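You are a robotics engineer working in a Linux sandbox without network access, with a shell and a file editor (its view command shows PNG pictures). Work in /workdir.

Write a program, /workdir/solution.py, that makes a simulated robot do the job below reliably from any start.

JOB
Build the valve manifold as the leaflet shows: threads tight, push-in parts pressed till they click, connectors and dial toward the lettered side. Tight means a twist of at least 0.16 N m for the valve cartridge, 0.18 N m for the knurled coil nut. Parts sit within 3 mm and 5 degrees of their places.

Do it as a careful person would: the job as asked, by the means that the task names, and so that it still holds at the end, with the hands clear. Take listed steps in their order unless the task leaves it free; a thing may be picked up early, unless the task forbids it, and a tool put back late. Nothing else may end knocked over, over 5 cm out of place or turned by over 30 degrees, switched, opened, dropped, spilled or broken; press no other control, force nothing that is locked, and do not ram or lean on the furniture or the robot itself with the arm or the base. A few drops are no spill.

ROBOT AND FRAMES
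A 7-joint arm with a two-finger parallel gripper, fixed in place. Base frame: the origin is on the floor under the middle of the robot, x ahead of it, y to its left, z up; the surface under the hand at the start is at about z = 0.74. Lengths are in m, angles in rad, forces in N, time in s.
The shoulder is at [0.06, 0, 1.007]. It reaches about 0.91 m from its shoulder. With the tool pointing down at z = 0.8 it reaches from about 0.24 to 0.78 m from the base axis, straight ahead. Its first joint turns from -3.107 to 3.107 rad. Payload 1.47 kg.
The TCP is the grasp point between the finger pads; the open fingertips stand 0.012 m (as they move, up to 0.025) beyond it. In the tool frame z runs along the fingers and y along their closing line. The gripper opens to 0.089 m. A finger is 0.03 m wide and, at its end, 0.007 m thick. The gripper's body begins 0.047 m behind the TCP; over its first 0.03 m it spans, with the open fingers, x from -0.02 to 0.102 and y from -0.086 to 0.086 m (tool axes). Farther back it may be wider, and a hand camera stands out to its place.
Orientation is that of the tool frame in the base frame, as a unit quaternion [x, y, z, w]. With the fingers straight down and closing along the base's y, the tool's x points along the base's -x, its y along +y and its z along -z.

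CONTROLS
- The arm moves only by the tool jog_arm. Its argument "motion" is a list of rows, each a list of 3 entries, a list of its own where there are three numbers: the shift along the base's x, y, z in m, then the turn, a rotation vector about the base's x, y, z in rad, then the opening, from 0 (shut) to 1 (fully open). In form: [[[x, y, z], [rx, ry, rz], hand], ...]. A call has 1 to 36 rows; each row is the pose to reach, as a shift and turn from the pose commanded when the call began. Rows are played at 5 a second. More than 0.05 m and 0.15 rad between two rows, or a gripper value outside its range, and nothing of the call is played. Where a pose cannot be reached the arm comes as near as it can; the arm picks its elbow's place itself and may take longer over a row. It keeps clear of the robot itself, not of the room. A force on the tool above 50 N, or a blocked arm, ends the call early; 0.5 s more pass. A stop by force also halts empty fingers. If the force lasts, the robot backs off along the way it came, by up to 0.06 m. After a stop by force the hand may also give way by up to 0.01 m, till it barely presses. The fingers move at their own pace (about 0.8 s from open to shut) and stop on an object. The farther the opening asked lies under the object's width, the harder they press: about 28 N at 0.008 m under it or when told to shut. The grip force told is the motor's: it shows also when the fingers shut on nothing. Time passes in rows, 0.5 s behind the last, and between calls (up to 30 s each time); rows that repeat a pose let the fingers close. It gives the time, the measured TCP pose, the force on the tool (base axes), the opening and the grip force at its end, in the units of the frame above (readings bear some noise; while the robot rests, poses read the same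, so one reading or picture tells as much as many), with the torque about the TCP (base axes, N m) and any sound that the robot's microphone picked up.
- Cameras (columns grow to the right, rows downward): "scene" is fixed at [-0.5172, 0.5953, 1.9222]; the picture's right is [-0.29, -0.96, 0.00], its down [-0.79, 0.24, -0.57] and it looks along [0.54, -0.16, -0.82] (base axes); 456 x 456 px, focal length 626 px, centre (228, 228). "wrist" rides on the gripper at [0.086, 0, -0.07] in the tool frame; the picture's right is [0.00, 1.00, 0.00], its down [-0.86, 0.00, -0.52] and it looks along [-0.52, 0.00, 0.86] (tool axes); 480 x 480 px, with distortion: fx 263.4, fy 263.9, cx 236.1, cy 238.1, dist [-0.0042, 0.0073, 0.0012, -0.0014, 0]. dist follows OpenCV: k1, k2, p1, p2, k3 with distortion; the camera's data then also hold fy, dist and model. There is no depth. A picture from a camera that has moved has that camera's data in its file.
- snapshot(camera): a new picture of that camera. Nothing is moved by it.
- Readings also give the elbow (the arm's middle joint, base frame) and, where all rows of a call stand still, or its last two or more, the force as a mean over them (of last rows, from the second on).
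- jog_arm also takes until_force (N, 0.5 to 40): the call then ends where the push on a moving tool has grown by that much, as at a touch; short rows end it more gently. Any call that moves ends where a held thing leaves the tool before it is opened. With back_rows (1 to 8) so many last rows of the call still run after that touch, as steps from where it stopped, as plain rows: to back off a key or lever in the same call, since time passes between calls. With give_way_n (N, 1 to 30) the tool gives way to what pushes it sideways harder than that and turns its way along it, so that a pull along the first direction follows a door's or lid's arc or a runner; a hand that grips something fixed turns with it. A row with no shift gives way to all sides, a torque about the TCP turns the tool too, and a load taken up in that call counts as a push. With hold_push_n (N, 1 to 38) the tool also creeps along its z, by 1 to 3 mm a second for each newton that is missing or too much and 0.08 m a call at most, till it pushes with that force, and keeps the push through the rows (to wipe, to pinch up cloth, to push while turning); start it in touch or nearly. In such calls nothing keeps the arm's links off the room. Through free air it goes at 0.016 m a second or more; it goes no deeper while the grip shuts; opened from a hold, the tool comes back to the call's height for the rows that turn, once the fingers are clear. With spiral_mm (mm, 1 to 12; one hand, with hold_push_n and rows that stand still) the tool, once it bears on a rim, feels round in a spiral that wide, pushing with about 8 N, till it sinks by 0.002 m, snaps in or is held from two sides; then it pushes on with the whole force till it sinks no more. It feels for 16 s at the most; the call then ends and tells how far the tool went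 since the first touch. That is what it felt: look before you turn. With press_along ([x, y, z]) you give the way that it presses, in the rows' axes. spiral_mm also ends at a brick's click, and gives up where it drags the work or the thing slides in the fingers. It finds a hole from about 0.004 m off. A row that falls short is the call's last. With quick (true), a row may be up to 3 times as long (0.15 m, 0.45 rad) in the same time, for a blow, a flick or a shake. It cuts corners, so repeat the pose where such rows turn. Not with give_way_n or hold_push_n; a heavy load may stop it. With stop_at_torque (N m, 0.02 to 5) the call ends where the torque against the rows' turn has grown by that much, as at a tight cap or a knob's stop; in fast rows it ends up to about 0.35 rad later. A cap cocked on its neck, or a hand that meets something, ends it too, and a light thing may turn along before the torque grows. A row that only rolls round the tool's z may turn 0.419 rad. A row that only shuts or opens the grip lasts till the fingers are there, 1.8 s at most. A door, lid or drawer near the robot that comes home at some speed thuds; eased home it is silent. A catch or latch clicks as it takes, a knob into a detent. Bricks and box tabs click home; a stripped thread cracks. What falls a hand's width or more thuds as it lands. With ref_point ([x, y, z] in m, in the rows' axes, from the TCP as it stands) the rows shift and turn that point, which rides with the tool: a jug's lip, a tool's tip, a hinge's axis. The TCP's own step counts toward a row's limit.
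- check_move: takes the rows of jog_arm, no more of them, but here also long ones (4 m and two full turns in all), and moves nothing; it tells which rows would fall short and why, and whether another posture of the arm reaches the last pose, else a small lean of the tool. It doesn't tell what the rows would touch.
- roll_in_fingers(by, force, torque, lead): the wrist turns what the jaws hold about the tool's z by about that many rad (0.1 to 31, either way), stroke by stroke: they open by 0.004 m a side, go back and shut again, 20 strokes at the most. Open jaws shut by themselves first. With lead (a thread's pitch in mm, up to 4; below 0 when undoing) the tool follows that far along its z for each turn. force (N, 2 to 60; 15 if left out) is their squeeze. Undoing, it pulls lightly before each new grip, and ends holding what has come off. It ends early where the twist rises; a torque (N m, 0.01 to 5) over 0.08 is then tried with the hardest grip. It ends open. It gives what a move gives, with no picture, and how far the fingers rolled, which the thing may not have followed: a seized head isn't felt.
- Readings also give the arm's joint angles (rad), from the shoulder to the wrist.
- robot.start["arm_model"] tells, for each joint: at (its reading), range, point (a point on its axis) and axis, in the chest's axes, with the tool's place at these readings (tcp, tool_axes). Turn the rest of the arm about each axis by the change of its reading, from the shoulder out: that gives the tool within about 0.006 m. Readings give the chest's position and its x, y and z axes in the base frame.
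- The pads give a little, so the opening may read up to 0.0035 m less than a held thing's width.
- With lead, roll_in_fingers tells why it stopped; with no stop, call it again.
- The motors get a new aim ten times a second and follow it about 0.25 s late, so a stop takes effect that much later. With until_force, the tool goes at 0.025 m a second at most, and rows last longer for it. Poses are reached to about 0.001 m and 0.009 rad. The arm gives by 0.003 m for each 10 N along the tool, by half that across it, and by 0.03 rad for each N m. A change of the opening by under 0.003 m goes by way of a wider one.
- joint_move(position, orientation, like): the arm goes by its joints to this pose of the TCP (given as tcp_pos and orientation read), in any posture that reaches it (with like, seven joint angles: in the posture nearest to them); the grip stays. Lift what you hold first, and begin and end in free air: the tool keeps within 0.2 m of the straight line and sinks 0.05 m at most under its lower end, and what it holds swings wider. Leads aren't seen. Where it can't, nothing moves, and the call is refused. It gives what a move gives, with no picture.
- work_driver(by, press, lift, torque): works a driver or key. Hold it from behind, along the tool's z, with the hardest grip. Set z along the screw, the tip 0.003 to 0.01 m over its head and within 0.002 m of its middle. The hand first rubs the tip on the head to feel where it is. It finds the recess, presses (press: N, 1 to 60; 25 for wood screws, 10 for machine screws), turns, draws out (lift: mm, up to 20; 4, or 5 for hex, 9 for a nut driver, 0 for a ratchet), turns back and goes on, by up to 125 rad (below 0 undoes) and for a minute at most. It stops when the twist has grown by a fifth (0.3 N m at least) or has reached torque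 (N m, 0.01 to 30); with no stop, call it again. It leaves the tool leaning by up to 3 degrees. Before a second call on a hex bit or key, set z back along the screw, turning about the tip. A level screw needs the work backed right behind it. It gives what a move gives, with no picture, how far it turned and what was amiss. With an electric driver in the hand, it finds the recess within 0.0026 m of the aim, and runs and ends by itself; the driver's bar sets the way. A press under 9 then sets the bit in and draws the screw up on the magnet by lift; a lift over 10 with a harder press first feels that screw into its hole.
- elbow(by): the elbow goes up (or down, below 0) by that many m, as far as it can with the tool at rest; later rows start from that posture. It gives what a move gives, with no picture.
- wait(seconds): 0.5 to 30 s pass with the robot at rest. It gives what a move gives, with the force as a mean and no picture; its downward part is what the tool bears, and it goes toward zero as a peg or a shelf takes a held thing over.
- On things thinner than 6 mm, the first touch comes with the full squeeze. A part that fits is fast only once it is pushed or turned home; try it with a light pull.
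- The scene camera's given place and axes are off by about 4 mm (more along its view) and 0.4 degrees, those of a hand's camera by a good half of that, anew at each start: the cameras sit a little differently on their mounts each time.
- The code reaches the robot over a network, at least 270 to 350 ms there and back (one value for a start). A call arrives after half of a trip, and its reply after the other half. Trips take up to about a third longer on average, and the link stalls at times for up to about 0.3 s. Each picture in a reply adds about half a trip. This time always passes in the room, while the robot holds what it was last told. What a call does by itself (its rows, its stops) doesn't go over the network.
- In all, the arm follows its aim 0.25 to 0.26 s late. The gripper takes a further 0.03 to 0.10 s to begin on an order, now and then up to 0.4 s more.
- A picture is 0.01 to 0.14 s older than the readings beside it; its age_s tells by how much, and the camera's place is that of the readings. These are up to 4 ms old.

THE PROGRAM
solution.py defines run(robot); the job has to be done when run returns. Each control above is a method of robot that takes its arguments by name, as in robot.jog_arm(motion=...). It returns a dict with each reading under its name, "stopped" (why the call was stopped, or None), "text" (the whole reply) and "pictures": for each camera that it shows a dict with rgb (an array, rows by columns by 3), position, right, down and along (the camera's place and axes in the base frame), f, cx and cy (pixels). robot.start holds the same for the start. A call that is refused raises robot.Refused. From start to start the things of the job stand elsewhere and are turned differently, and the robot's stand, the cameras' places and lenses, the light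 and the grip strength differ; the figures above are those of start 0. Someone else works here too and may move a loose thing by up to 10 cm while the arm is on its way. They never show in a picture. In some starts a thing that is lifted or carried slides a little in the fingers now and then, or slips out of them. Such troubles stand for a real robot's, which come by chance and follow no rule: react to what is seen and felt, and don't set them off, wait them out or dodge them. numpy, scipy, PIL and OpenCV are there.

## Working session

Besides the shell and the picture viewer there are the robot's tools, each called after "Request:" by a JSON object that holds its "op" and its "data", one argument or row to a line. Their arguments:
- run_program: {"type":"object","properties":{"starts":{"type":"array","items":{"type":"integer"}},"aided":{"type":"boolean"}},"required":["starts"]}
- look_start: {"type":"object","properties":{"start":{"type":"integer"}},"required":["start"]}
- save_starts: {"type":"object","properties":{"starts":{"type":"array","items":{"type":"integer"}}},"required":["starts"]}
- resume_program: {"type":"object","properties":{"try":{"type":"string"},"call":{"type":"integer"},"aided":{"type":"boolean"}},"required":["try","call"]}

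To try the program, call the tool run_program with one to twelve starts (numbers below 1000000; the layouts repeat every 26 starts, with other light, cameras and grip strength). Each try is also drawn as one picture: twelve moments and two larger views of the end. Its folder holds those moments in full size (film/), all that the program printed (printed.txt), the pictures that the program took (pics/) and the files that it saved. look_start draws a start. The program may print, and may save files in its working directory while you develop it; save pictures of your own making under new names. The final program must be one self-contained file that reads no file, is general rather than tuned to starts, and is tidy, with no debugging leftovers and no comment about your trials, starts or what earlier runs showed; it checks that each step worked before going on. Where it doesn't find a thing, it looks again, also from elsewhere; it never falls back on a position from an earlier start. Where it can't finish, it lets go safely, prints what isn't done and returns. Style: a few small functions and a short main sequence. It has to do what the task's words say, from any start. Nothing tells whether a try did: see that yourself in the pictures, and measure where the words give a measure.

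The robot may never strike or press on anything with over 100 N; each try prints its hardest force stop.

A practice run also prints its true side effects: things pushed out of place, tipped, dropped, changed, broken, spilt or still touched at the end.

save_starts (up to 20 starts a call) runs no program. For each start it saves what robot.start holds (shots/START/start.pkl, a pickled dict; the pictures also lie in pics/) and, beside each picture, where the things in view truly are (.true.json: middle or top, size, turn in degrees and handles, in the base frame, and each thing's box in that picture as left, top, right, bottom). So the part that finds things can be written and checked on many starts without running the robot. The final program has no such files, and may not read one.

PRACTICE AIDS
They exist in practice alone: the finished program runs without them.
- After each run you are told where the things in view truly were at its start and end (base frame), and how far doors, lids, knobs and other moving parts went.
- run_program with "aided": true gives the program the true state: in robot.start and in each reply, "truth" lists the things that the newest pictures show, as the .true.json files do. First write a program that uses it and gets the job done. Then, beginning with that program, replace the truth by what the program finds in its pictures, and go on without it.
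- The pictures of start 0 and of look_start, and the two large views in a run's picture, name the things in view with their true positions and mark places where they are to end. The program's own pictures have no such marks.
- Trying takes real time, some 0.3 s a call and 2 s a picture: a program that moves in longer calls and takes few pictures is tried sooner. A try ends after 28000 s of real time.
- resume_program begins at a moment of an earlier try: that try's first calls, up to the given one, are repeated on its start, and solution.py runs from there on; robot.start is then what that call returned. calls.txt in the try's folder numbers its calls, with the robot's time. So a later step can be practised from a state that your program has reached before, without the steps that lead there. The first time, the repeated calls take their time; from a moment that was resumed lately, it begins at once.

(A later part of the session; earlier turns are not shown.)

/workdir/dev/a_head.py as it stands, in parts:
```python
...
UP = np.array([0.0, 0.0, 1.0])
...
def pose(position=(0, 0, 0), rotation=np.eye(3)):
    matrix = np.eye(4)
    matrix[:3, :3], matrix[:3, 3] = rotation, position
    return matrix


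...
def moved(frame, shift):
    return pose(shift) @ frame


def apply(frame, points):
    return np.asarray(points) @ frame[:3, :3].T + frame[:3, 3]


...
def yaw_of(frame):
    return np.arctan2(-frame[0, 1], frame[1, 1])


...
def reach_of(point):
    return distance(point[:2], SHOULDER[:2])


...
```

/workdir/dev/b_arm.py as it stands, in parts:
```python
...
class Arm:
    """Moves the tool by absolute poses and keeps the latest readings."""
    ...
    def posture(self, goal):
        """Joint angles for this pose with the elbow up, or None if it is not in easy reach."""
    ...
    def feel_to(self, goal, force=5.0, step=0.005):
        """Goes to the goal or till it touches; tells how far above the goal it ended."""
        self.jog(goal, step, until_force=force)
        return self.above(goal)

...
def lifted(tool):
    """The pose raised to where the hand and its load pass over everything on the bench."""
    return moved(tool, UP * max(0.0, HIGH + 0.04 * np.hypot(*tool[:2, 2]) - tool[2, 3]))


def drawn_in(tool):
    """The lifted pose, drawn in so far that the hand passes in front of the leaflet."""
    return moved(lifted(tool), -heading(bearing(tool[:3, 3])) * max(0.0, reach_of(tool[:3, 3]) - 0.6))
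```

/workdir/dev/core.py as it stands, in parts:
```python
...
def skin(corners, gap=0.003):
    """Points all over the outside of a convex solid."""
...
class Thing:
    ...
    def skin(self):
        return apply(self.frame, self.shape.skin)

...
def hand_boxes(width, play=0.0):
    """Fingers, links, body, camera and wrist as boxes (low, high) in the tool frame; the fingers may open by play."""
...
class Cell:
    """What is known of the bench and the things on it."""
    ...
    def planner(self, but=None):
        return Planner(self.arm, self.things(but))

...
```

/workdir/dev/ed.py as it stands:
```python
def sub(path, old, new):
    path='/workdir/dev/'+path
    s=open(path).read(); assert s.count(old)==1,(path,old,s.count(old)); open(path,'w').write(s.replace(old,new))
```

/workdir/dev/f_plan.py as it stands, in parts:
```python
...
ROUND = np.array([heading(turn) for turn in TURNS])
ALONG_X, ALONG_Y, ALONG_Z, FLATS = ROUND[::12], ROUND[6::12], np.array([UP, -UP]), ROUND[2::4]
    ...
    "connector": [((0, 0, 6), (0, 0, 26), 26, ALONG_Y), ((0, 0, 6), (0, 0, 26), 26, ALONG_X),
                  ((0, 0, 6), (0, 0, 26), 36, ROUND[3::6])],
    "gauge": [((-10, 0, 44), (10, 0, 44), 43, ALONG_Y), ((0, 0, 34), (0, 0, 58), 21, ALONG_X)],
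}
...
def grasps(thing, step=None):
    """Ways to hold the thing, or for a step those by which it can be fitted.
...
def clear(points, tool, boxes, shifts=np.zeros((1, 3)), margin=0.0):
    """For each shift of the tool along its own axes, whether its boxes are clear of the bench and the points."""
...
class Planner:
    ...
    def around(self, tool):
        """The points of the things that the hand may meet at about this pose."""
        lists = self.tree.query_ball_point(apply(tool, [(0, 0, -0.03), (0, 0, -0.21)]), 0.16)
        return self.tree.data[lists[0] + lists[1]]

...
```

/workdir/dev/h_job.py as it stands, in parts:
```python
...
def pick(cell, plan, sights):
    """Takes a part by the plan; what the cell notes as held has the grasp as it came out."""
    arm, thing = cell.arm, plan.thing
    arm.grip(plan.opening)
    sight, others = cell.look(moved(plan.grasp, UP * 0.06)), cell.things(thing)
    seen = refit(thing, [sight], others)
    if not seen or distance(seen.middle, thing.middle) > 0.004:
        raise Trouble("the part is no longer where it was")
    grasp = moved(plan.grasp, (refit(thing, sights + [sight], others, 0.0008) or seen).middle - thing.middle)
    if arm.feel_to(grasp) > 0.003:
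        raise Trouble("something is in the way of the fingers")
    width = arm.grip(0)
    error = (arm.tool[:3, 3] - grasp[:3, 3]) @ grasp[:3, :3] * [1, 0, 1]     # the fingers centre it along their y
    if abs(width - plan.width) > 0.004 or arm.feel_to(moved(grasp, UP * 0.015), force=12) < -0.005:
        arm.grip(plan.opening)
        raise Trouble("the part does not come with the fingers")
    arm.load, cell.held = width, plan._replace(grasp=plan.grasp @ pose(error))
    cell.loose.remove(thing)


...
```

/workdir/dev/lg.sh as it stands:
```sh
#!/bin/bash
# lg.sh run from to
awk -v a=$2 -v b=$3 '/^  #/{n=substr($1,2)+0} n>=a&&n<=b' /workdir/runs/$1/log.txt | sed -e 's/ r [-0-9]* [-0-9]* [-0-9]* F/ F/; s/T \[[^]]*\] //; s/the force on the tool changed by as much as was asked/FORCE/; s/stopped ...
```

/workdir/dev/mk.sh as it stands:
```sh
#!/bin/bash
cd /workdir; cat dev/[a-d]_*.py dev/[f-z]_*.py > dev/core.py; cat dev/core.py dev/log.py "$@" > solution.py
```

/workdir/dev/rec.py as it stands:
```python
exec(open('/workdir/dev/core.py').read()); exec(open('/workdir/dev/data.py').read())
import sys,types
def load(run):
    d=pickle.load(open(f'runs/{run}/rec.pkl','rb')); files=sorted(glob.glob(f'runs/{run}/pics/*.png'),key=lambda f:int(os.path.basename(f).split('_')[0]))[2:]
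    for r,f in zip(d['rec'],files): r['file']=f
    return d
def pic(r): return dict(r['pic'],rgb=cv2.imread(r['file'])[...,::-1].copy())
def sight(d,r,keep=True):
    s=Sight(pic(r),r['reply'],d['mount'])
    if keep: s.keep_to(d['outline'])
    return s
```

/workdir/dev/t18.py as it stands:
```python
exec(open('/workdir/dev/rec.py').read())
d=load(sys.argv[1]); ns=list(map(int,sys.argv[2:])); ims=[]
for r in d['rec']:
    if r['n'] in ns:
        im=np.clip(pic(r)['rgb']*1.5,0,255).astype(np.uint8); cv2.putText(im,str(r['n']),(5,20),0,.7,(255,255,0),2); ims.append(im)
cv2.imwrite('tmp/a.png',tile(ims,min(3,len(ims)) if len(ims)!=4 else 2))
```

View /workdir/tmp/a.png

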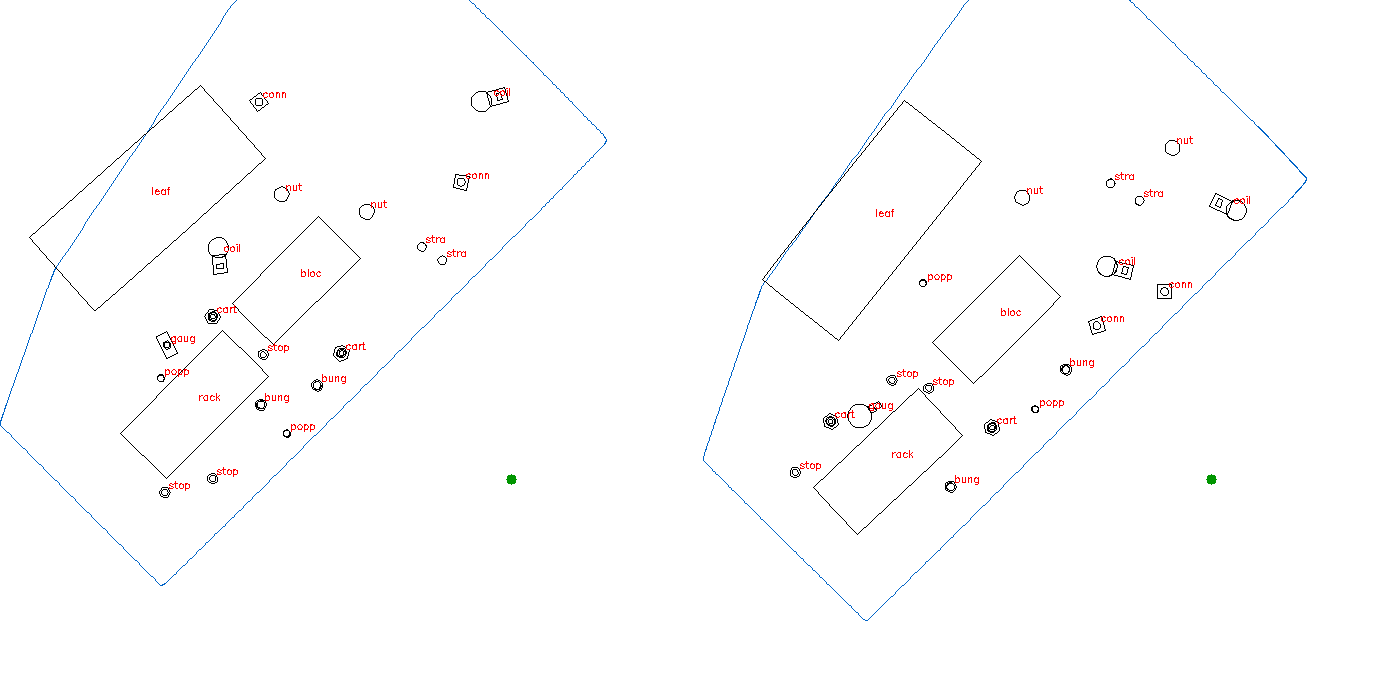

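```bash
cd /workdir; python - <<'E'
exec(open('/workdir/dev/ed.py').read())
sub('f_plan.py','''((0, 0, 34), (0, 0, 58), 21, ALONG_X)],''','''((0, 0, 34), (0, 0, 58), 21, ALONG_X),
              ((-4, 0, 0), (4, 0, 66), 66, ALONG_Z)],''')
E
dev/mk.sh; cat > dev/t21.py <<'E'
exec(open('/workdir/dev/rec.py').read())
np.set_printoptions(precision=2,suppress=True,linewidth=200)
sets=pickle.load(open('tmp/sets.pkl','rb')); k=0
o,W,F=pickle.load(open(f'tmp/world{k}.pkl','rb'))
cell=Cell(Arm(types.SimpleNamespace(start=sets[k][1]['start']))); cell.outline=o
cell.furniture=[Thing(*t) for t in W]; cell.block=cell.furniture[0]; cell.loose=[Thing(*t) for t in F if t[0] in('connector','gauge')]
part=max([t for t in cell.loose if t.kind=='connector'],key=lambda t:reach_of(t.middle)); P=cell.planner(part); own=part.skin()
for grasp,width,shifts,costs in grasps(part):
    if not len(shifts): continue
    boxes=hand_boxes(width+.003,.006); free=clear(np.vstack([own,P.around(grasp)]),grasp,boxes,shifts,.0036)
    tool=grasp@pose(shifts[np.where(free,costs,np.inf).argmin()]); st=[tool,lifted(tool),drawn_in(tool)]
    ps=[cell.arm.posture(s) for s in st]
    if ps[0] is None: continue
    b=hand_boxes(.04)+[[-.01],[.01]]
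    print('w',width,'yaw %.0f lean %.2f'%(np.degrees(yaw_of(grasp))+180,np.arcsin(grasp[2,0])),'free',free.sum(),[p is not None for p in ps],'wrist r %.2f'%reach_of(apply(tool,(0,0,-.247))),ps[0],[bool(clear(P.around(at),at,b)) for at in np.linspace(*st[1:],4)],'%.2f'%reach_of(apply(st[2],(0,0,-.25))))
E
OMP_NUM_THREADS=1 python dev/t21.py; OMP_NUM_THREADS=1 python dev/t12.py 8
```

```text
w 0.026 yaw 35 lean 0.60 free 0 [True, True, True] wrist r 0.68 [ 0.59  1.22  0.    0.93  0.03  0.39 -0.04] [True, True, True, True] 0.46
w 0.026 yaw 35 lean 0.97 free 0 [True, False, True] wrist r 0.62 [ 0.57  1.24  0.    1.2  -0.12 -0.27  0.09] [True, True, True, True] 0.39
w 0.026 yaw 35 lean 1.05 free 0 [True, False, True] wrist r 0.61 [ 0.57  1.28  0.    1.2  -0.08 -0.38  0.06] [True, True, True, True] 0.38
w 0.026 yaw 35 lean 1.13 free 0 [True, True, True] wrist r 0.60 [ 0.58  1.33  0.    1.17 -0.06 -0.49  0.04] [True, True, True, True] 0.37
w 0.036 yaw 350 lean 0.97 free 0 [True, True, True] wrist r 0.70 [ 0.75  1.44  0.    0.59 -1.16  0.8   1.66] [False, True, True, True] 0.48
w 0.036 yaw 350 lean 1.05 free 0 [True, True, True] wrist r 0.69 [ 0.76  1.44  0.    0.63 -1.3   0.81  1.78] [False, True, True, True] 0.47
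w 0.036 yaw 350 lean 1.13 free 0 [True, True, True] wrist r 0.69 [ 0.77  1.44  0.    0.65 -1.43  0.83  1.9 ] [False, True, True, True] 0.47
start24 bearing 0.55 0.93 r 0.49
   [cartridge up=True r=0.72 w=0.026 lean 0.20 play 0.006] [stopper up=True r=0.77 w=0.019 lean 0.40 play 0.006] [gauge up=False r=0.66 w=0.066 lean 0.00 play 0.006] [gauge up=False r=0.36 w=0.043 lean -0.44 play 0.006]
```

```bash
cd /workdir; python - <<'E'
exec(open('/workdir/dev/ed.py').read())
sub('f_plan.py','''36, ROUND[3::6])''','''36, ROUND)''')
sub('h_job.py','''    if abs(width - plan.width) > 0.004 or arm.feel_to(moved(grasp, UP * 0.015), force=12) < -0.005:''','''    if not 0.68 * plan.width < width < plan.width + 0.004 or arm.feel_to(moved(grasp, UP * 0.015), force=12) < -0.005:''')
E
dev/mk.sh; OMP_NUM_THREADS=1 python dev/t21.py; OMP_NUM_THREADS=1 python dev/t12.py 0 1
```

```text
w 0.026 yaw 35 lean 0.60 free 0 [True, True, True] wrist r 0.68 [ 0.59  1.22  0.    0.93  0.03  0.39 -0.04] [True, True, True, True] 0.46
w 0.026 yaw 35 lean 0.97 free 0 [True, False, True] wrist r 0.62 [ 0.57  1.24  0.    1.2  -0.12 -0.27  0.09] [True, True, True, True] 0.39
w 0.026 yaw 35 lean 1.05 free 0 [True, False, True] wrist r 0.61 [ 0.57  1.28  0.    1.2  -0.08 -0.38  0.06] [True, True, True, True] 0.38
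w 0.026 yaw 35 lean 1.13 free 0 [True, True, True] wrist r 0.60 [ 0.58  1.33  0.    1.17 -0.06 -0.49  0.04] [True, True, True, True] 0.37
w 0.036 yaw 200 lean -0.60 free 0 [True, True, True] wrist r 0.70 [ 0.61  1.33  0.    0.69 -0.29  0.56 -2.67] [True, True, True, True] 0.46
w 0.036 yaw 230 lean -0.60 free 0 [True, True, True] wrist r 0.70 [0.56 1.33 0.   0.69 0.32 0.57 2.61] [True, True, True, True] 0.47
w 0.036 yaw 350 lean 0.97 free 0 [True, True, True] wrist r 0.70 [ 0.75  1.44  0.    0.59 -1.16  0.8   1.66] [False, True, True, True] 0.48
w 0.036 yaw 350 lean 1.05 free 0 [True, True, True] wrist r 0.69 [ 0.76  1.44  0.    0.63 -1.3   0.81  1.78] [False, True, True, True] 0.47
w 0.036 yaw 350 lean 1.13 free 0 [True, True, True] wrist r 0.69 [ 0.77  1.44  0.    0.65 -1.43  0.83  1.9 ] [False, True, True, True] 0.47
w 0.036 yaw 5 lean 0.60 free 0 [True, False, True] wrist r 0.71 [ 0.66  1.37  0.    0.6  -0.49  0.71  0.88] [False, True, True, True] 0.48
w 0.036 yaw 5 lean 0.80 free 0 [True, True, True] wrist r 0.68 [ 0.65  1.25  0.    0.9  -0.98  0.48  1.34] [True, True, True, True] 0.45
w 0.036 yaw 5 lean 0.97 free 0 [True, True, True] wrist r 0.65 [ 0.65  1.24  0.    0.95 -1.44  0.47  1.77] [True, True, True, True] 0.43
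w 0.036 yaw 5 lean 1.05 free 0 [True, True, True] wrist r 0.65 [ 0.67  1.25  0.    0.96 -1.63  0.5   1.96] [True, True, True, True] 0.43
w 0.036 yaw 5 lean 1.13 free 0 [True, True, True] wrist r 0.64 [ 0.68  1.25  0.    0.97 -1.8   0.55  2.12] [True, True, True, True] 0.42
w 0.036 yaw 20 lean 0.60 free 0 [True, True, True] wrist r 0.69 [ 0.61  1.25  0.    0.86 -0.34  0.47  0.52] [True, True, True, True] 0.46
w 0.036 yaw 20 lean 0.80 free 0 [True, True, False] wrist r 0.65 [ 0.57  1.2   0.    1.03 -0.93  0.2   1.08] [True, True, True, True] 0.43
w 0.036 yaw 20 lean 1.05 free 0 [True, False, True] wrist r 0.62 [ 0.57  1.23  0.    0.97 -2.    0.22  2.12] [True, True, True, True] 0.39
w 0.036 yaw 20 lean 1.13 free 0 [True, False, True] wrist r 0.61 [ 0.6   1.22  0.    0.99 -2.25  0.29  2.38] [True, True, True, True] 0.39
w 0.036 yaw 35 lean 0.60 free 0 [True, True, True] wrist r 0.69 [ 0.59  1.23  0.    0.93  0.03  0.39 -0.04] [True, True, True, True] 0.46
w 0.036 yaw 35 lean 0.97 free 0 [True, False, True] wrist r 0.62 [ 0.57  1.24  0.    1.2  -0.12 -0.27  0.09] [True, True, True, True] 0.39
w 0.036 yaw 35 lean 1.05 free 0 [True, False, True] wrist r 0.61 [ 0.57  1.28  0.    1.19 -0.08 -0.38  0.06] [True, True, True, True] 0.38
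w 0.036 yaw 35 lean 1.13 free 0 [True, True, True] wrist r 0.60 [ 0.58  1.33  0.    1.17 -0.06 -0.49  0.04] [True, True, True, True] 0.37
w 0.036 yaw 50 lean 0.60 free 0 [True, True, True] wrist r 0.69 [ 0.56  1.26  0.    0.85  0.37  0.49 -0.59] [True, True, True, True] 0.47
w 0.036 yaw 50 lean 0.80 free 0 [True, True, False] wrist r 0.65 [ 0.6   1.2   0.    1.02  0.96  0.24 -1.13] [True, True, True, True] 0.43
w 0.036 yaw 50 lean 0.97 free 6 [True, True, True] wrist r 0.63 [ 0.61  1.23  0.    0.96  1.6   0.21 -1.75] [True, True, True, True] 0.41
w 0.036 yaw 50 lean 1.05 free 17 [True, True, True] wrist r 0.63 [ 0.6   1.26  0.    0.92  1.85  0.24 -1.99] [True, True, True, True] 0.40
w 0.036 yaw 50 lean 1.13 free 27 [True, True, True] wrist r 0.62 [ 0.58  1.25  0.    0.94  2.12  0.3  -2.26] [True, True, True, True] 0.39
w 0.036 yaw 65 lean 0.80 free 30 [True, True, True] wrist r 0.69 [ 0.53  1.36  0.    0.7   0.88  0.56 -1.25] [True, True, True, True] 0.46
w 0.036 yaw 65 lean 0.97 free 26 [True, True, True] wrist r 0.67 [ 0.52  1.29  0.    0.86  1.35  0.51 -1.7 ] [True, True, True, True] 0.44
w 0.036 yaw 65 lean 1.05 free 28 [True, True, True] wrist r 0.66 [ 0.51  1.29  0.    0.88  1.54  0.53 -1.88] [True, True, True, True] 0.43
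w 0.036 yaw 65 lean 1.13 free 29 [True, True, True] wrist r 0.65 [ 0.5   1.29  0.    0.9   1.71  0.57 -2.04] [True, True, True, True] 0.42
_start1 bearing 0.99 0.83 r 0.54
   tight poppet [connector up=True r=0.84 w=0.036 lean 0.80 play 0.006]
start11 bearing 0.45 0.83 r 0.49
   [strainer up=True r=0.27 w=0.016 lean -0.20 play 0.006] [cartridge up=True r=0.80 w=0.026 lean 0.60 play 0.006] [stopper up=False r=0.70 w=0.019 lean -0.44 play 0.006] [connector up=True r=0.43 w=0.026 lean 0.00 play 0.006]
```

Request:
{"op": "run_program", "data": {
  "starts": [105,128,115,120],
  "aided": true
}}

```text
start 105: the program ran to its end; ended at 1144 s after 526 calls; force stops 0; side effects: none; picture: runs/018_start105/film.png
truly, at the start (base frame, m): gauze strainer middle [0.466, 0.129, 0.749], turned 84.0 degrees; solenoid coil middle [0.473, 0.541, 0.76], turned -84.0 degrees; gauze strainer middle [0.49, 0.167, 0.749], turned -104.0 degrees; solenoid coil middle [0.763, 0.043, 0.76], turned 10.0 degrees; steel poppet middle [0.248, 0.651, 0.751], turned 140.0 degrees; steel poppet middle [0.144, 0.417, 0.751], turned 25.0 degrees; valve cartridge middle [0.294, 0.316, 0.778], turned -19.0 degrees; knurled coil nut middle [0.588, 0.426, 0.747], turned 132.0 degrees; coil connector middle [0.611, 0.093, 0.757], turned -99.0 degrees; valve cartridge middle [0.361, 0.554, 0.778], turned -93.0 degrees; knurled coil nut middle [0.556, 0.268, 0.747], turned 128.0 degrees; coil connector middle [0.76, 0.468, 0.757], turned 125.0 degrees; brass bung middle [0.233, 0.361, 0.752], turned 31.0 degrees; brass bung middle [0.197, 0.465, 0.752], turned -105.0 degrees; red dust stopper middle [0.035, 0.643, 0.751], turned 133.0 degrees; red dust stopper middle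 [0.291, 0.46, 0.751], turned -138.0 degrees
truly, at the end (base frame, m): solenoid coil middle [0.382, 0.464, 0.814], turned -45.0 degrees; solenoid coil middle [0.435, 0.41, 0.814], turned -45.0 degrees; valve cartridge middle [0.392, 0.474, 0.804], turned 1.0 degrees; knurled coil nut middle [0.588, 0.426, 0.747], turned 132.0 degrees; coil connector middle [0.611, 0.093, 0.757], turned -99.0 degrees; valve cartridge middle [0.446, 0.421, 0.804], turned -75.0 degrees; knurled coil nut middle [0.556, 0.268, 0.747], turned 128.0 degrees; brass bung middle [0.436, 0.343, 0.785], turned 14.0 degrees; brass bung middle [0.469, 0.31, 0.784], turned -126.0 degrees; red dust stopper middle [0.404, 0.375, 0.785], turned 37.0 degrees; red dust stopper middle [0.339, 0.44, 0.785], turned 149.0 degrees; red dust stopper middle [0.371, 0.408, 0.785], turned -43.0 degrees; small pressure gauge middle [0.308, 0.639, 0.773], turned 25.0 degrees; machined manifold block middle [0.428, 0.399, 0.761], turned -45.0 degrees; valve parts rack middle [0.198, 0.587, 0.752], turned -45.0 degrees; leaflet middle [0.584, 0.676, 0.873], turned -48.0 degrees
nut 5 # 410 Trouble: the coil does not sit square.
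nut 5 # 433 Trouble: the coil does not sit square.
nut 5 # 456 Trouble: the coil does not sit square.
nut 5 # 479 Trouble: the coil does not sit square.
nut 5 # 502 Trouble: the coil does not sit square.
nut 5 # 525 Trouble: the coil does not sit square.
Not fitted: nut, nut, connector, connector, gauge
clock 1144.3 calls 526 MB 255 cpu 188

start 128: the program ran to its end; ended at 1196 s after 571 calls; force stops 0; side effects: none; picture: runs/018_start128/film.png
truly, at the start (base frame, m): gauze strainer middle [0.577, 0.135, 0.749], turned -161.0 degrees; solenoid coil middle [0.452, 0.182, 0.76], turned -15.0 degrees; gauze strainer middle [0.61, 0.188, 0.749], turned -28.0 degrees; solenoid coil middle [0.565, -0.029, 0.76], turned 159.0 degrees; steel poppet middle [0.424, 0.536, 0.751], turned -135.0 degrees; steel poppet middle [0.191, 0.328, 0.751], turned 73.0 degrees; valve cartridge middle [0.157, 0.408, 0.778], turned 10.0 degrees; knurled coil nut middle [0.583, 0.352, 0.747], turned 102.0 degrees; coil connector middle [0.346, 0.213, 0.757], turned -159.0 degrees; valve cartridge middle [0.168, 0.708, 0.778], turned -172.0 degrees; knurled coil nut middle [0.676, 0.074, 0.747], turned -59.0 degrees; coil connector middle [0.409, 0.088, 0.757], turned 179.0 degrees; brass bung middle [0.047, 0.485, 0.752], turned -167.0 degrees; brass bung middle [0.264, 0.272, 0.752], turned -29.0 degrees; red dust stopper middle [0.074, 0.774, 0.751], turned -175.0 degrees; red dust stopper middle [0.245, 0.594, 0.751], turned -75.0 degrees
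truly, at the end (base frame, m): solenoid coil middle [0.311, 0.464, 0.814], turned -45.0 degrees; solenoid coil middle [0.364, 0.41, 0.814], turned -47.0 degrees; valve cartridge middle [0.322, 0.474, 0.804], turned 0.0 degrees; knurled coil nut middle [0.583, 0.352, 0.747], turned 102.0 degrees; coil connector middle [0.346, 0.213, 0.757], turned -159.0 degrees; valve cartridge middle [0.375, 0.42, 0.804], turned -120.0 degrees; knurled coil nut middle [0.676, 0.074, 0.747], turned -59.0 degrees; coil connector middle [0.409, 0.088, 0.757], turned 179.0 degrees; brass bung middle [0.398, 0.31, 0.784], turned 143.0 degrees; brass bung middle [0.365, 0.342, 0.784], turned -37.0 degrees; red dust stopper middle [0.333, 0.375, 0.785], turned 128.0 degrees; red dust stopper middle [0.3, 0.408, 0.785], turned -82.0 degrees; red dust stopper middle [0.268, 0.44, 0.785], turned -70.0 degrees; small pressure gauge middle [0.184, 0.644, 0.751], turned 30.0 degrees; machined manifold block middle [0.357, 0.399, 0.761], turned -45.0 degrees; leaflet middle [0.542, 0.635, 0.873], turned -38.0 degrees
put down cartridge(0.1676 0.7075 0.778 yaw 64 tilt 0) 126
put down stopper(0.0741 0.7737 0.751 yaw 33 tilt 0) 358
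nut 5 # 451 Trouble: the coil does not sit square.
nut 5 # 474 Trouble: the coil does not sit square.
nut 5 # 498 Trouble: the coil does not sit square.
nut 5 # 522 Trouble: the coil does not sit square.
nut 5 # 546 Trouble: the coil does not sit square.
nut 5 # 570 Trouble: the coil does not sit square.
Not fitted: nut, nut, connector, connector, gauge
clock 1195.4 calls 571 MB 255 cpu 185

start 115: the program ran to its end; ended at 743 s after 286 calls; force stops 0; side effects: none; picture: runs/018_start115/film.png
truly, at the start (base frame, m): gauze strainer middle [0.71, 0.117, 0.749], turned 155.0 degrees; solenoid coil middle [0.362, 0.217, 0.76], turned -175.0 degrees; gauze strainer middle [0.252, 0.186, 0.749], turned 29.0 degrees; solenoid coil middle [0.591, 0.146, 0.76], turned 26.0 degrees; steel poppet middle [0.298, 0.642, 0.751], turned 159.0 degrees; steel poppet middle [0.267, 0.248, 0.751], turned -142.0 degrees; valve cartridge middle [0.29, 0.77, 0.778], turned -96.0 degrees; knurled coil nut middle [0.698, 0.038, 0.747], turned 116.0 degrees; coil connector middle [0.248, 0.387, 0.757], turned -133.0 degrees; valve cartridge middle [0.156, 0.405, 0.778], turned -112.0 degrees; knurled coil nut middle [0.503, 0.219, 0.747], turned 88.0 degrees; coil connector middle [0.527, 0.459, 0.757], turned 149.0 degrees; brass bung middle [0.493, 0.489, 0.752], turned -113.0 degrees; brass bung middle [0.544, 0.375, 0.752], turned 155.0 degrees; red dust stopper middle [0.038, 0.697, 0.749], turned 50.0 degrees; red dust stopper middle [0.223, 0.607, 0.751], turned 77.0 degrees
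truly, at the end (base frame, m): solenoid coil middle [0.362, 0.217, 0.76], turned -175.0 degrees; gauze strainer middle [0.357, 0.44, 0.755], turned 25.0 degrees; solenoid coil middle [0.591, 0.146, 0.76], turned 26.0 degrees; steel poppet middle [0.298, 0.642, 0.751], turned 159.0 degrees; steel poppet middle [0.267, 0.248, 0.751], turned -142.0 degrees; valve cartridge middle [0.306, 0.698, 0.751], turned -177.0 degrees; knurled coil nut middle [0.698, 0.038, 0.747], turned 116.0 degrees; coil connector middle [0.248, 0.387, 0.757], turned -133.0 degrees; valve cartridge middle [0.128, 0.468, 0.751], turned -146.0 degrees; knurled coil nut middle [0.503, 0.219, 0.747], turned 88.0 degrees; brass bung middle [0.493, 0.489, 0.752], turned -113.0 degrees; brass bung middle [0.544, 0.375, 0.752], turned 155.0 degrees; red dust stopper middle [0.038, 0.697, 0.749], turned 50.0 degrees; red dust stopper middle [0.223, 0.607, 0.751], turned 77.0 degrees; red dust stopper middle [0.641, -0.1, 0.752], turned -139.0 degrees; small pressure gauge middle [0.178, 0.337, 0.773], turned -96.0 degrees
put down strainer(0.2519 0.1859 0.749 yaw 8 tilt 0) 39
cartridge 5 # 120 Trouble: the part slipped in the fingers.
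put down cartridge(0.1557 0.4046 0.778 yaw -172 tilt 0) 120
cartridge 5 # 156 Trouble: the part slipped in the fingers.
put down cartridge(0.2897 0.7704 0.778 yaw 87 tilt 0) 190
cartridge 5 # 191 Trouble: the part slipped in the fingers.
put down stopper(0.0909 0.3964 0.751 yaw 62 tilt 0) 223
cartridge 5 # 239 Trouble: the fingers cannot get at the cartridge.
cartridge 5 # 262 Trouble: the fingers cannot get at the cartridge.
cartridge 5 # 285 Trouble: the fingers cannot get at the cartridge.
Not fitted: cartridge, cartridge, poppet, poppet, bung, bung, stopper, stopper, stopper, coil, coil, nut, nut, connector, connector, gauge
clock 742.5 calls 286 MB 255 cpu 316

start 120: the program ran to its end; ended at 457 s after 258 calls; force stops 0; side effects: none; picture: runs/018_start120/film.png
truly, at the start (base frame, m): gauze strainer middle [0.472, 0.248, 0.749], turned 169.0 degrees; solenoid coil middle [0.713, 0.089, 0.76], turned 45.0 degrees; gauze strainer middle [0.639, 0.353, 0.749], turned 155.0 degrees; solenoid coil middle [0.738, 0.309, 0.76], turned -142.0 degrees; steel poppet middle [0.537, 0.572, 0.751], turned -9.0 degrees; steel poppet middle [0.271, 0.508, 0.751], turned 161.0 degrees; valve cartridge middle [0.439, 0.748, 0.778], turned -57.0 degrees; knurled coil nut middle [0.53, 0.269, 0.747], turned -130.0 degrees; coil connector middle [0.42, 0.417, 0.757], turned -28.0 degrees; valve cartridge middle [0.246, 0.469, 0.778], turned 5.0 degrees; knurled coil nut middle [0.632, 0.125, 0.747], turned -86.0 degrees; coil connector middle [0.473, 0.346, 0.757], turned -9.0 degrees; brass bung middle [0.226, 0.556, 0.752], turned -156.0 degrees; brass bung middle [0.091, 0.651, 0.752], turned 2.0 degrees; red dust stopper middle [0.407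, 0.685, 0.751], turned -73.0 degrees; red dust stopper middle [0.168, 0.546, 0.751], turned -52.0 degrees
truly, at the end (base frame, m): gauze strainer middle [0.472, 0.248, 0.749], turned 169.0 degrees; solenoid coil middle [0.713, 0.089, 0.76], turned 45.0 degrees; gauze strainer middle [0.639, 0.353, 0.749], turned 155.0 degrees; solenoid coil middle [0.738, 0.309, 0.76], turned -142.0 degrees; steel poppet middle [0.537, 0.572, 0.751], turned -9.0 degrees; steel poppet middle [0.271, 0.508, 0.751], turned 161.0 degrees; valve cartridge middle [0.439, 0.748, 0.778], turned -57.0 degrees; knurled coil nut middle [0.53, 0.269, 0.747], turned -130.0 degrees; coil connector middle [0.42, 0.417, 0.757], turned -28.0 degrees; valve cartridge middle [0.246, 0.469, 0.778], turned 5.0 degrees; knurled coil nut middle [0.632, 0.125, 0.747], turned -86.0 degrees; coil connector middle [0.473, 0.346, 0.757], turned -9.0 degrees; brass bung middle [0.226, 0.556, 0.752], turned -156.0 degrees; brass bung middle [0.091, 0.651, 0.752], turned 2.0 degrees; red dust stopper middle [0.407, 0.685, 0.751], turned -73.0 degrees; red dust stopper middle [0.168, 0.546, 0.751], turned -52.0 degrees
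Trouble: the block is not found.
Trouble: the block is not found.
Trouble: the block is not found.
Trouble: the block is not found.
Trouble: the block is not found.
Trouble: the block is not found.
Not fitted: strainer, strainer, cartridge, cartridge, poppet, poppet, bung, bung, stopper, stopper, stopper, coil, coil, nut, nut, connector, connector, gauge
clock 456.8 calls 258 MB 187 cpu 38
```

```bash
cd /workdir; dev/lg.sh 018_start105 398 411; dev/lg.sh 018_start128 444 452; echo; dev/lg.sh 018_start115 104 124; echo;  dev/lg.sh 018_start115 146 158; echo; dev/lg.sh 018_start115 180 195
```

```text
  #398 picture look<fit
  #399  867.1 feel_to<feel_in<fit [0.4466, 0.4206, 0.8901] e 0.5 -0.3 -0.6 F [-0.4, -0.4, -2.0] w 0.038 27.8  
  #400  870.1 feel_to<feel_in<fit [0.4458, 0.4216, 0.8388] e 0.3 0.3 0.1 F [0.9, -0.7, -1.7] w 0.038 28.5  
  #401  871.4 grip<slide_on<fit [0.4459, 0.4216, 0.8389] e 0.4 0.3 0.2 F [0.23, -0.08, -0.24] w 0.0536 0.1  
DONE coil 6 cpu 2.3
FIT nut 5
  #402  872.8 travel [0.4435, 0.4206, 0.9298] e -2.0 -0.7 -0.2 F [0.2, 0.7, -0.6] w 0.0536 0.1  
  #403  876.8 swing<travel<look<look_over [0.393, 0.3647, 0.932] e -0.5 -0.4 0.0 F [-0.6, -0.3, -0.9] w 0.0536 0.0  
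  #404 picture look<look_over<look_at_block<follow_block
BLOCK moved -0.1 0.2 0.00 block(0.4276 0.3993 0.761 yaw -45 tilt 0) 
  #405  879.0 travel [0.3682, 0.4488, 0.9327] e 0.7 -0.7 2.7 F [-0.1, 0.9, 0.9] w 0.0536 0.0  
  #406  880.5 travel [0.3669, 0.4493, 0.8837] e -0.6 -0.2 -1.2 F [0.9, 0.1, 0.2] w 0.0536 0.1  
  #407  881.7 grip<square_up<fit [0.367, 0.4494, 0.8841] e -0.5 -0.1 -0.8 F [-0.17, 0.15, 0.12] w 0.0465 0.0  
  #408  885.1 feel_to<square_up<fit [0.3669, 0.4495, 0.8247] e -0.6 0.0 -0.2 F [-0.6, -0.2, -0.1] w 0.0465 0.1  
  #409  886.5 grip<square_up<fit [0.3674, 0.4495, 0.8248] e -0.1 0.0 -0.1 F [-0.29, 0.15, 0.05] w 0.0284 28.1  
  #410  887.7 grip<square_up<fit [0.3674, 0.4495, 0.8248] e -0.1 0.0 -0.1 F [0.46, 0.19, 0.15] w 0.0464 0.0  
TROUBLE the coil does not sit square
  #411  889.1 travel [0.3677, 0.4498, 0.9297] e 0.2 0.3 -0.3 F [-0.1, 0.0, 0.7] w 0.0464 0.0  
  #444  929.6 swing<travel<look<look_over [0.3231, 0.3643, 0.9327] e 0.2 -0.2 0.7 F [0.5, 0.5, 0.7] w 0.0538 0.2  
  #445 picture look<look_over<look_at_block<follow_block
BLOCK moved 0.1 0.4 0.07 block(0.3571 0.3987 0.761 yaw -45 tilt 0) 
  #446  931.9 travel [0.2966, 0.4471, 0.9291] e -0.3 -1.7 -0.9 F [-0.5, -0.4, -0.5] w 0.0538 0.1  
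  #447  933.3 travel [0.2953, 0.4483, 0.8835] e -1.6 -0.5 -1.4 F [-0.9, -0.1, 0.1] w 0.0538 0.1  
  #448  934.5 grip<square_up<fit [0.2955, 0.4483, 0.8839] e -1.4 -0.5 -1.0 F [0.44, -0.19, 0.06] w 0.0461 0.0  
  #449  938.0 feel_to<square_up<fit [0.2973, 0.4488, 0.8252] e 0.4 -0.0 0.3 F [-0.2, -0.1, -0.1] w 0.0461 0.0  
  #450  939.3 grip<square_up<fit [0.2973, 0.4487, 0.8254] e 0.4 -0.1 0.5 F [0.07, -0.08, 0.35] w 0.0276 23.4  
  #451  940.7 grip<square_up<fit [0.2973, 0.4487, 0.8254] e 0.4 -0.1 0.5 F [0.14, -0.23, 0.36] w 0.0465 0.0  
TROUBLE the coil does not sit square
  #452  942.9 travel [0.2971, 0.4495, 0.929] e 0.2 0.7 -1.0 F [-0.2, 0.3, -1.0] w 0.0465 0.0  

  #104  207.6 travel [0.4107, 0.3833, 0.9285] e 0.5 -1.5 -1.5 F [-0.5, -0.9, 0.5] w 0.0002 22.3  
  #105  210.7 swing<travel<look<inspect [0.155, 0.4045, 0.9293] e -0.3 -0.1 -0.7 F [0.5, -0.5, -0.5] w 0.0002 21.4  
  #106  212.1 travel [0.1546, 0.4048, 0.8873] e -0.7 0.2 -0.7 F [-0.3, -0.3, 1.0] w 0.0002 22.4  
  #107 picture look<inspect<find<fetch
  #108  214.1 travel [0.1559, 0.4035, 0.9295] e 0.6 -1.1 -0.5 F [0.8, -0.6, -0.5] w 0.0002 22.2  
  #109  220.3 swing<travel<look<inspect [0.1552, 0.4045, 0.9296] e -0.1 -0.1 -0.4 F [0.1, -0.7, -0.6] w 0.0002 22.0  
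  #110  221.8 travel [0.155, 0.4047, 0.8883] e -0.3 0.1 0.3 F [0.1, 0.7, -0.3] w 0.0002 22.0  
  #111 picture look<inspect<find<fetch
INSPECT cartridge(0.1553 0.4046 0.778 yaw 127 tilt 0) 2 -> cartridge(0.1557 0.4046 0.778 yaw -172 tilt 0) true [0.156, 0.405, 0.778] yaw -112.0 tilt 0 err -0.3 -0.4
PICK cartridge(0.1557 0.4046 0.778 yaw -172 tilt 0) width 0.026 play 0.006 lean 0.00 to cartridge(0.3565 0.4385 0.804 yaw 180 tilt 0)
  #112  225.5 grip<pick<fetch [0.155, 0.4047, 0.8884] e -0.3 0.1 0.4 F [0.03, 0.03, 0.09] w 0.0408 0.1  
  #113  226.8 travel [0.1554, 0.4039, 0.9317] e 0.1 -0.7 1.7 F [-0.5, 0.2, -0.7] w 0.0408 0.1  
  #114  230.8 swing<travel<look<pick [0.1558, 0.4045, 0.9293] e 0.1 -0.1 -0.7 F [-0.4, 0.6, 0.7] w 0.0408 0.0  
  #115  232.6 travel [0.1556, 0.4052, 0.8425] e -0.1 0.6 -1.9 F [0.2, 1.1, 0.0] w 0.0408 0.1  
  #116 picture look<pick<fetch<fit
  #117  236.9 feel_to<pick<fetch [0.1556, 0.405, 0.7838] e 0.3 0.5 -0.6 F [-0.2, 0.0, 0.2] w 0.0408 0.0  
  #118  238.3 grip<pick<fetch [0.1555, 0.4049, 0.7839] e 0.2 0.4 -0.5 F [-0.03, -0.11, 0.45] w 0.0259 26.9  
  #119  240.7 feel_to<pick<fetch [0.1551, 0.4041, 0.7988] e -0.2 -0.4 -0.6 F [-0.5, 0.1, -0.6] w 0.014 27.0  
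  #120  242.3 travel [0.1546, 0.4045, 0.9306] e -0.7 -0.0 0.6 F [0.2, -0.4, -1.5] w 0.014 26.2  
TROUBLE the part slipped in the fingers
PUT cartridge(0.1557 0.4046 0.778 yaw -172 tilt 0)
  #121  244.0 travel [0.1561, 0.4039, 0.8453] e 0.2 -1.1 1.4 F [0.0, 0.7, -0.9] w 0.014 27.7  
  #122  247.2 feel_to<put_down<recover [0.1552, 0.4051, 0.797] e -0.7 0.1 14.1 F [-0.9, -0.5, -0.3] w 0.014 27.2 row 12: FORCE 
  #123  248.7 grip<put_down<recover [0.1552, 0.4051, 0.797] e 0.0 0.0 0.0 F [-0.2, -0.04, 0.08] w 0.0411 0.0  
  #124  250.9 go<rise<put_down [0.1559, 0.4054, 0.857] e 0.7 0.3 0.0 F [-0.3, -0.1, 0.2] w 0.0411 0.1  

  #146  317.3 travel [0.1548, 0.4042, 0.8875] e 0.2 0.7 -0.5 F [-0.1, 0.1, 0.3] w 0.0411 0.2  
  #147 picture look<inspect<find<fetch
INSPECT cartridge(0.1546 0.4035 0.778 yaw 123 tilt 0) 2 -> cartridge(0.1544 0.4041 0.778 yaw 129 tilt 0) true [0.155, 0.404, 0.778] yaw -111.0 tilt 0 err -0.6 0.1
PICK cartridge(0.1544 0.4041 0.778 yaw 129 tilt 0) width 0.026 play 0.006 lean 0.00 to cartridge(0.3565 0.4385 0.804 yaw 120 tilt 0)
  #148  321.1 grip<pick<fetch [0.1548, 0.4043, 0.8877] e 0.2 0.8 -0.3 F [-0.3, 0.07, 0.16] w 0.0411 0.1  
  #149  322.4 travel [0.1541, 0.4018, 0.9297] e -0.5 -1.7 -0.3 F [0.3, 0.0, 0.5] w 0.0411 0.0  
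  #150  326.5 swing<travel<look<pick [0.1545, 0.4043, 0.9301] e 0.1 0.2 0.1 F [0.0, -0.1, 0.2] w 0.0411 0.1  
  #151  328.1 travel [0.1529, 0.4047, 0.8447] e -1.5 0.6 0.3 F [0.2, 0.5, 0.5] w 0.0411 0.1  
  #152 picture look<pick<fetch<fit
  #153  332.3 feel_to<pick<fetch [0.1543, 0.4037, 0.7852] e -0.1 -0.4 0.8 F [-0.3, -0.5, 0.6] w 0.0411 0.1  
  #154  333.8 grip<pick<fetch [0.1542, 0.4035, 0.7851] e -0.2 -0.6 0.7 F [0.15, 0.01, 0.13] w 0.026 26.6  
  #155  335.4 feel_to<pick<fetch [0.1545, 0.404, 0.8002] e 0.1 -0.1 0.8 F [-0.5, 0.2, -0.7] w 0.026 27.0  
  #156  337.1 travel [0.1533, 0.4045, 0.93] e -1.1 0.4 0.0 F [0.1, 0.7, -0.2] w 0.0001 16.2  
TROUBLE the part slipped in the fingers
  #157  338.1 swing<travel<look<look_over [0.1535, 0.4046, 0.9297] e 141.9 -191.5 -92.3 F [0.3, -0.2, -0.4] w 0.0001 15.8 the held thing left the tool 
  #158  340.9 travel [0.0105, 0.5945, 1.0209] e -1.1 -1.6 -1.1 F [1.1, -0.1, 0.2] w 0.0001 15.6  

  #180  405.9 travel [0.2744, 0.7194, 0.9493] e 0.1 -0.2 0.1 F [0.6, -0.2, -0.3] w 0.0001 15.5  
  #181  407.4 travel [0.2754, 0.7204, 0.8745] e 1.1 0.8 -0.0 F [0.2, 0.4, 0.3] w 0.0001 16.1  
  #182 picture look<inspect<find<fetch
INSPECT cartridge(0.2894 0.7701 0.778 yaw 82 tilt 0) 2 -> cartridge(0.2897 0.7704 0.778 yaw 87 tilt 0) true [0.29, 0.77, 0.778] yaw -96.0 tilt 0 err -0.3 0.4
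PICK cartridge(0.2897 0.7704 0.778 yaw 87 tilt 0) width 0.026 play 0.006 lean 0.60 to cartridge(0.5400 0.0000 0.778 yaw 60 tilt 0)
  #183  413.6 grip<pick<fetch [0.2755, 0.7204, 0.8746] e 1.2 0.8 0.1 F [0.11, -0.14, -0.03] w 0.0409 0.1  
  #184  414.9 travel [0.2748, 0.7205, 0.9478] e 0.5 0.9 -1.4 F [0.1, 0.5, -0.9] w 0.0409 0.1  
  #185  416.3 travel [0.2894, 0.7638, 0.9516] e 0.2 1.5 -1.0 F [0.5, -0.4, 0.2] w 0.0409 0.0  
  #186  417.9 travel [0.2879, 0.763, 0.8358] e -1.3 0.7 1.0 F [-0.3, 0.0, 0.8] w 0.0409 0.1  
  #187 picture look<pick<fetch<fit
  #188  422.4 feel_to<pick<fetch [0.2894, 0.763, 0.7747] e 0.4 0.7 -0.1 F [0.8, 0.1, 0.2] w 0.0409 0.1  
  #189  423.8 grip<pick<fetch [0.2895, 0.7631, 0.7758] e 0.5 0.8 1.0 F [-0.18, -0.03, -0.05] w 0.026 27.5  
  #190  425.5 feel_to<pick<fetch [0.2887, 0.7619, 0.791] e -0.3 -0.4 1.2 F [0.4, 0.3, -0.2] w 0.026 27.0  
PUT cartridge(0.5400 0.0000 0.778 yaw 60 tilt 0)
  #191  427.6 travel [0.2876, 0.7611, 0.9564] e -1.4 -1.2 3.8 F [0.0, -0.7, -0.7] w 0.0 18.1 row 5: the held thing left the tool 
TROUBLE the part slipped in the fingers
  #192  429.6 travel [0.2336, 0.5744, 0.955] e 1.7 -0.4 -1.4 F [0.4, 0.0, 0.2] w 0.0 18.4  
  #193  432.1 swing<travel<look<look_over [0.1064, 0.6191, 0.9818] e -0.2 0.1 0.0 F [0.6, 0.7, 0.1] w 0.0 18.1  
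  #194  433.7 swing<travel<look<look_over [0.0118, 0.5957, 1.0218] e 0.2 -0.4 -0.2 F [-0.2, -0.1, 0.6] w 0.0 17.9  
  #195 picture look<look_over<sweep<search
```

```bash
cd /workdir; dev/lg.sh 018_start120 1 14; python dev/t18.py 018_start120 $(grep picture runs/018_start120/log.txt | sed -n 2,7p | sed 's/ *#\([0-9]*\).*/\1/')
```

```text
  #1 picture find_block<survey
  #2    3.6 swing<travel<look<look_over [0.4922, 0.2525, 1.0299] e 0.5 0.2 -0.1 F [0.3, -0.9, 0.1] w 0.0887 0.0  
  #3 picture look<look_over<find_block<survey
  #4    6.6 swing<travel<look<look_over [0.3606, 0.4, 1.0298] e 1.2 -0.5 -0.2 F [-0.4, 0.0, 0.3] w 0.0887 0.0  
  #5 picture look<look_over<find_block<survey
  #6    9.4 swing<travel<look<look_over [0.5577, 0.0636, 1.0299] e 1.8 -0.7 -0.1 F [0.4, -0.5, 0.6] w 0.0887 0.0  
  #7 picture look<look_over<find_block<survey
  #8   12.0 swing<travel<look<look_over [0.4342, 0.3333, 1.0291] e 0.8 0.4 -0.2 F [-0.8, 1.1, -0.2] w 0.0887 0.1  
  #9   13.7 swing<travel<look<look_over [0.1794, 0.485, 1.0294] e -0.4 -0.4 -0.6 F [-0.4, -0.4, 0.1] w 0.0887 0.0  
  #10 picture look<look_over<find_block<survey
  #11   17.4 swing<travel<look<look_over [0.4902, 0.2519, 1.0294] e -0.4 -0.1 0.2 F [-0.5, 0.1, 0.6] w 0.0887 0.1  
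  #12   19.3 swing<travel<look<look_over [0.5411, -0.1345, 1.03] e -0.6 -0.6 0.0 F [0.1, -0.7, 0.4] w 0.0887 0.1  
  #13 picture look<look_over<find_block<survey
  #14   22.9 swing<travel<look<look_over [0.5217, 0.1901, 1.03] e 0.5 -2.0 0.3 F [-0.3, 0.3, -0.3] w 0.0887 0.0  
```

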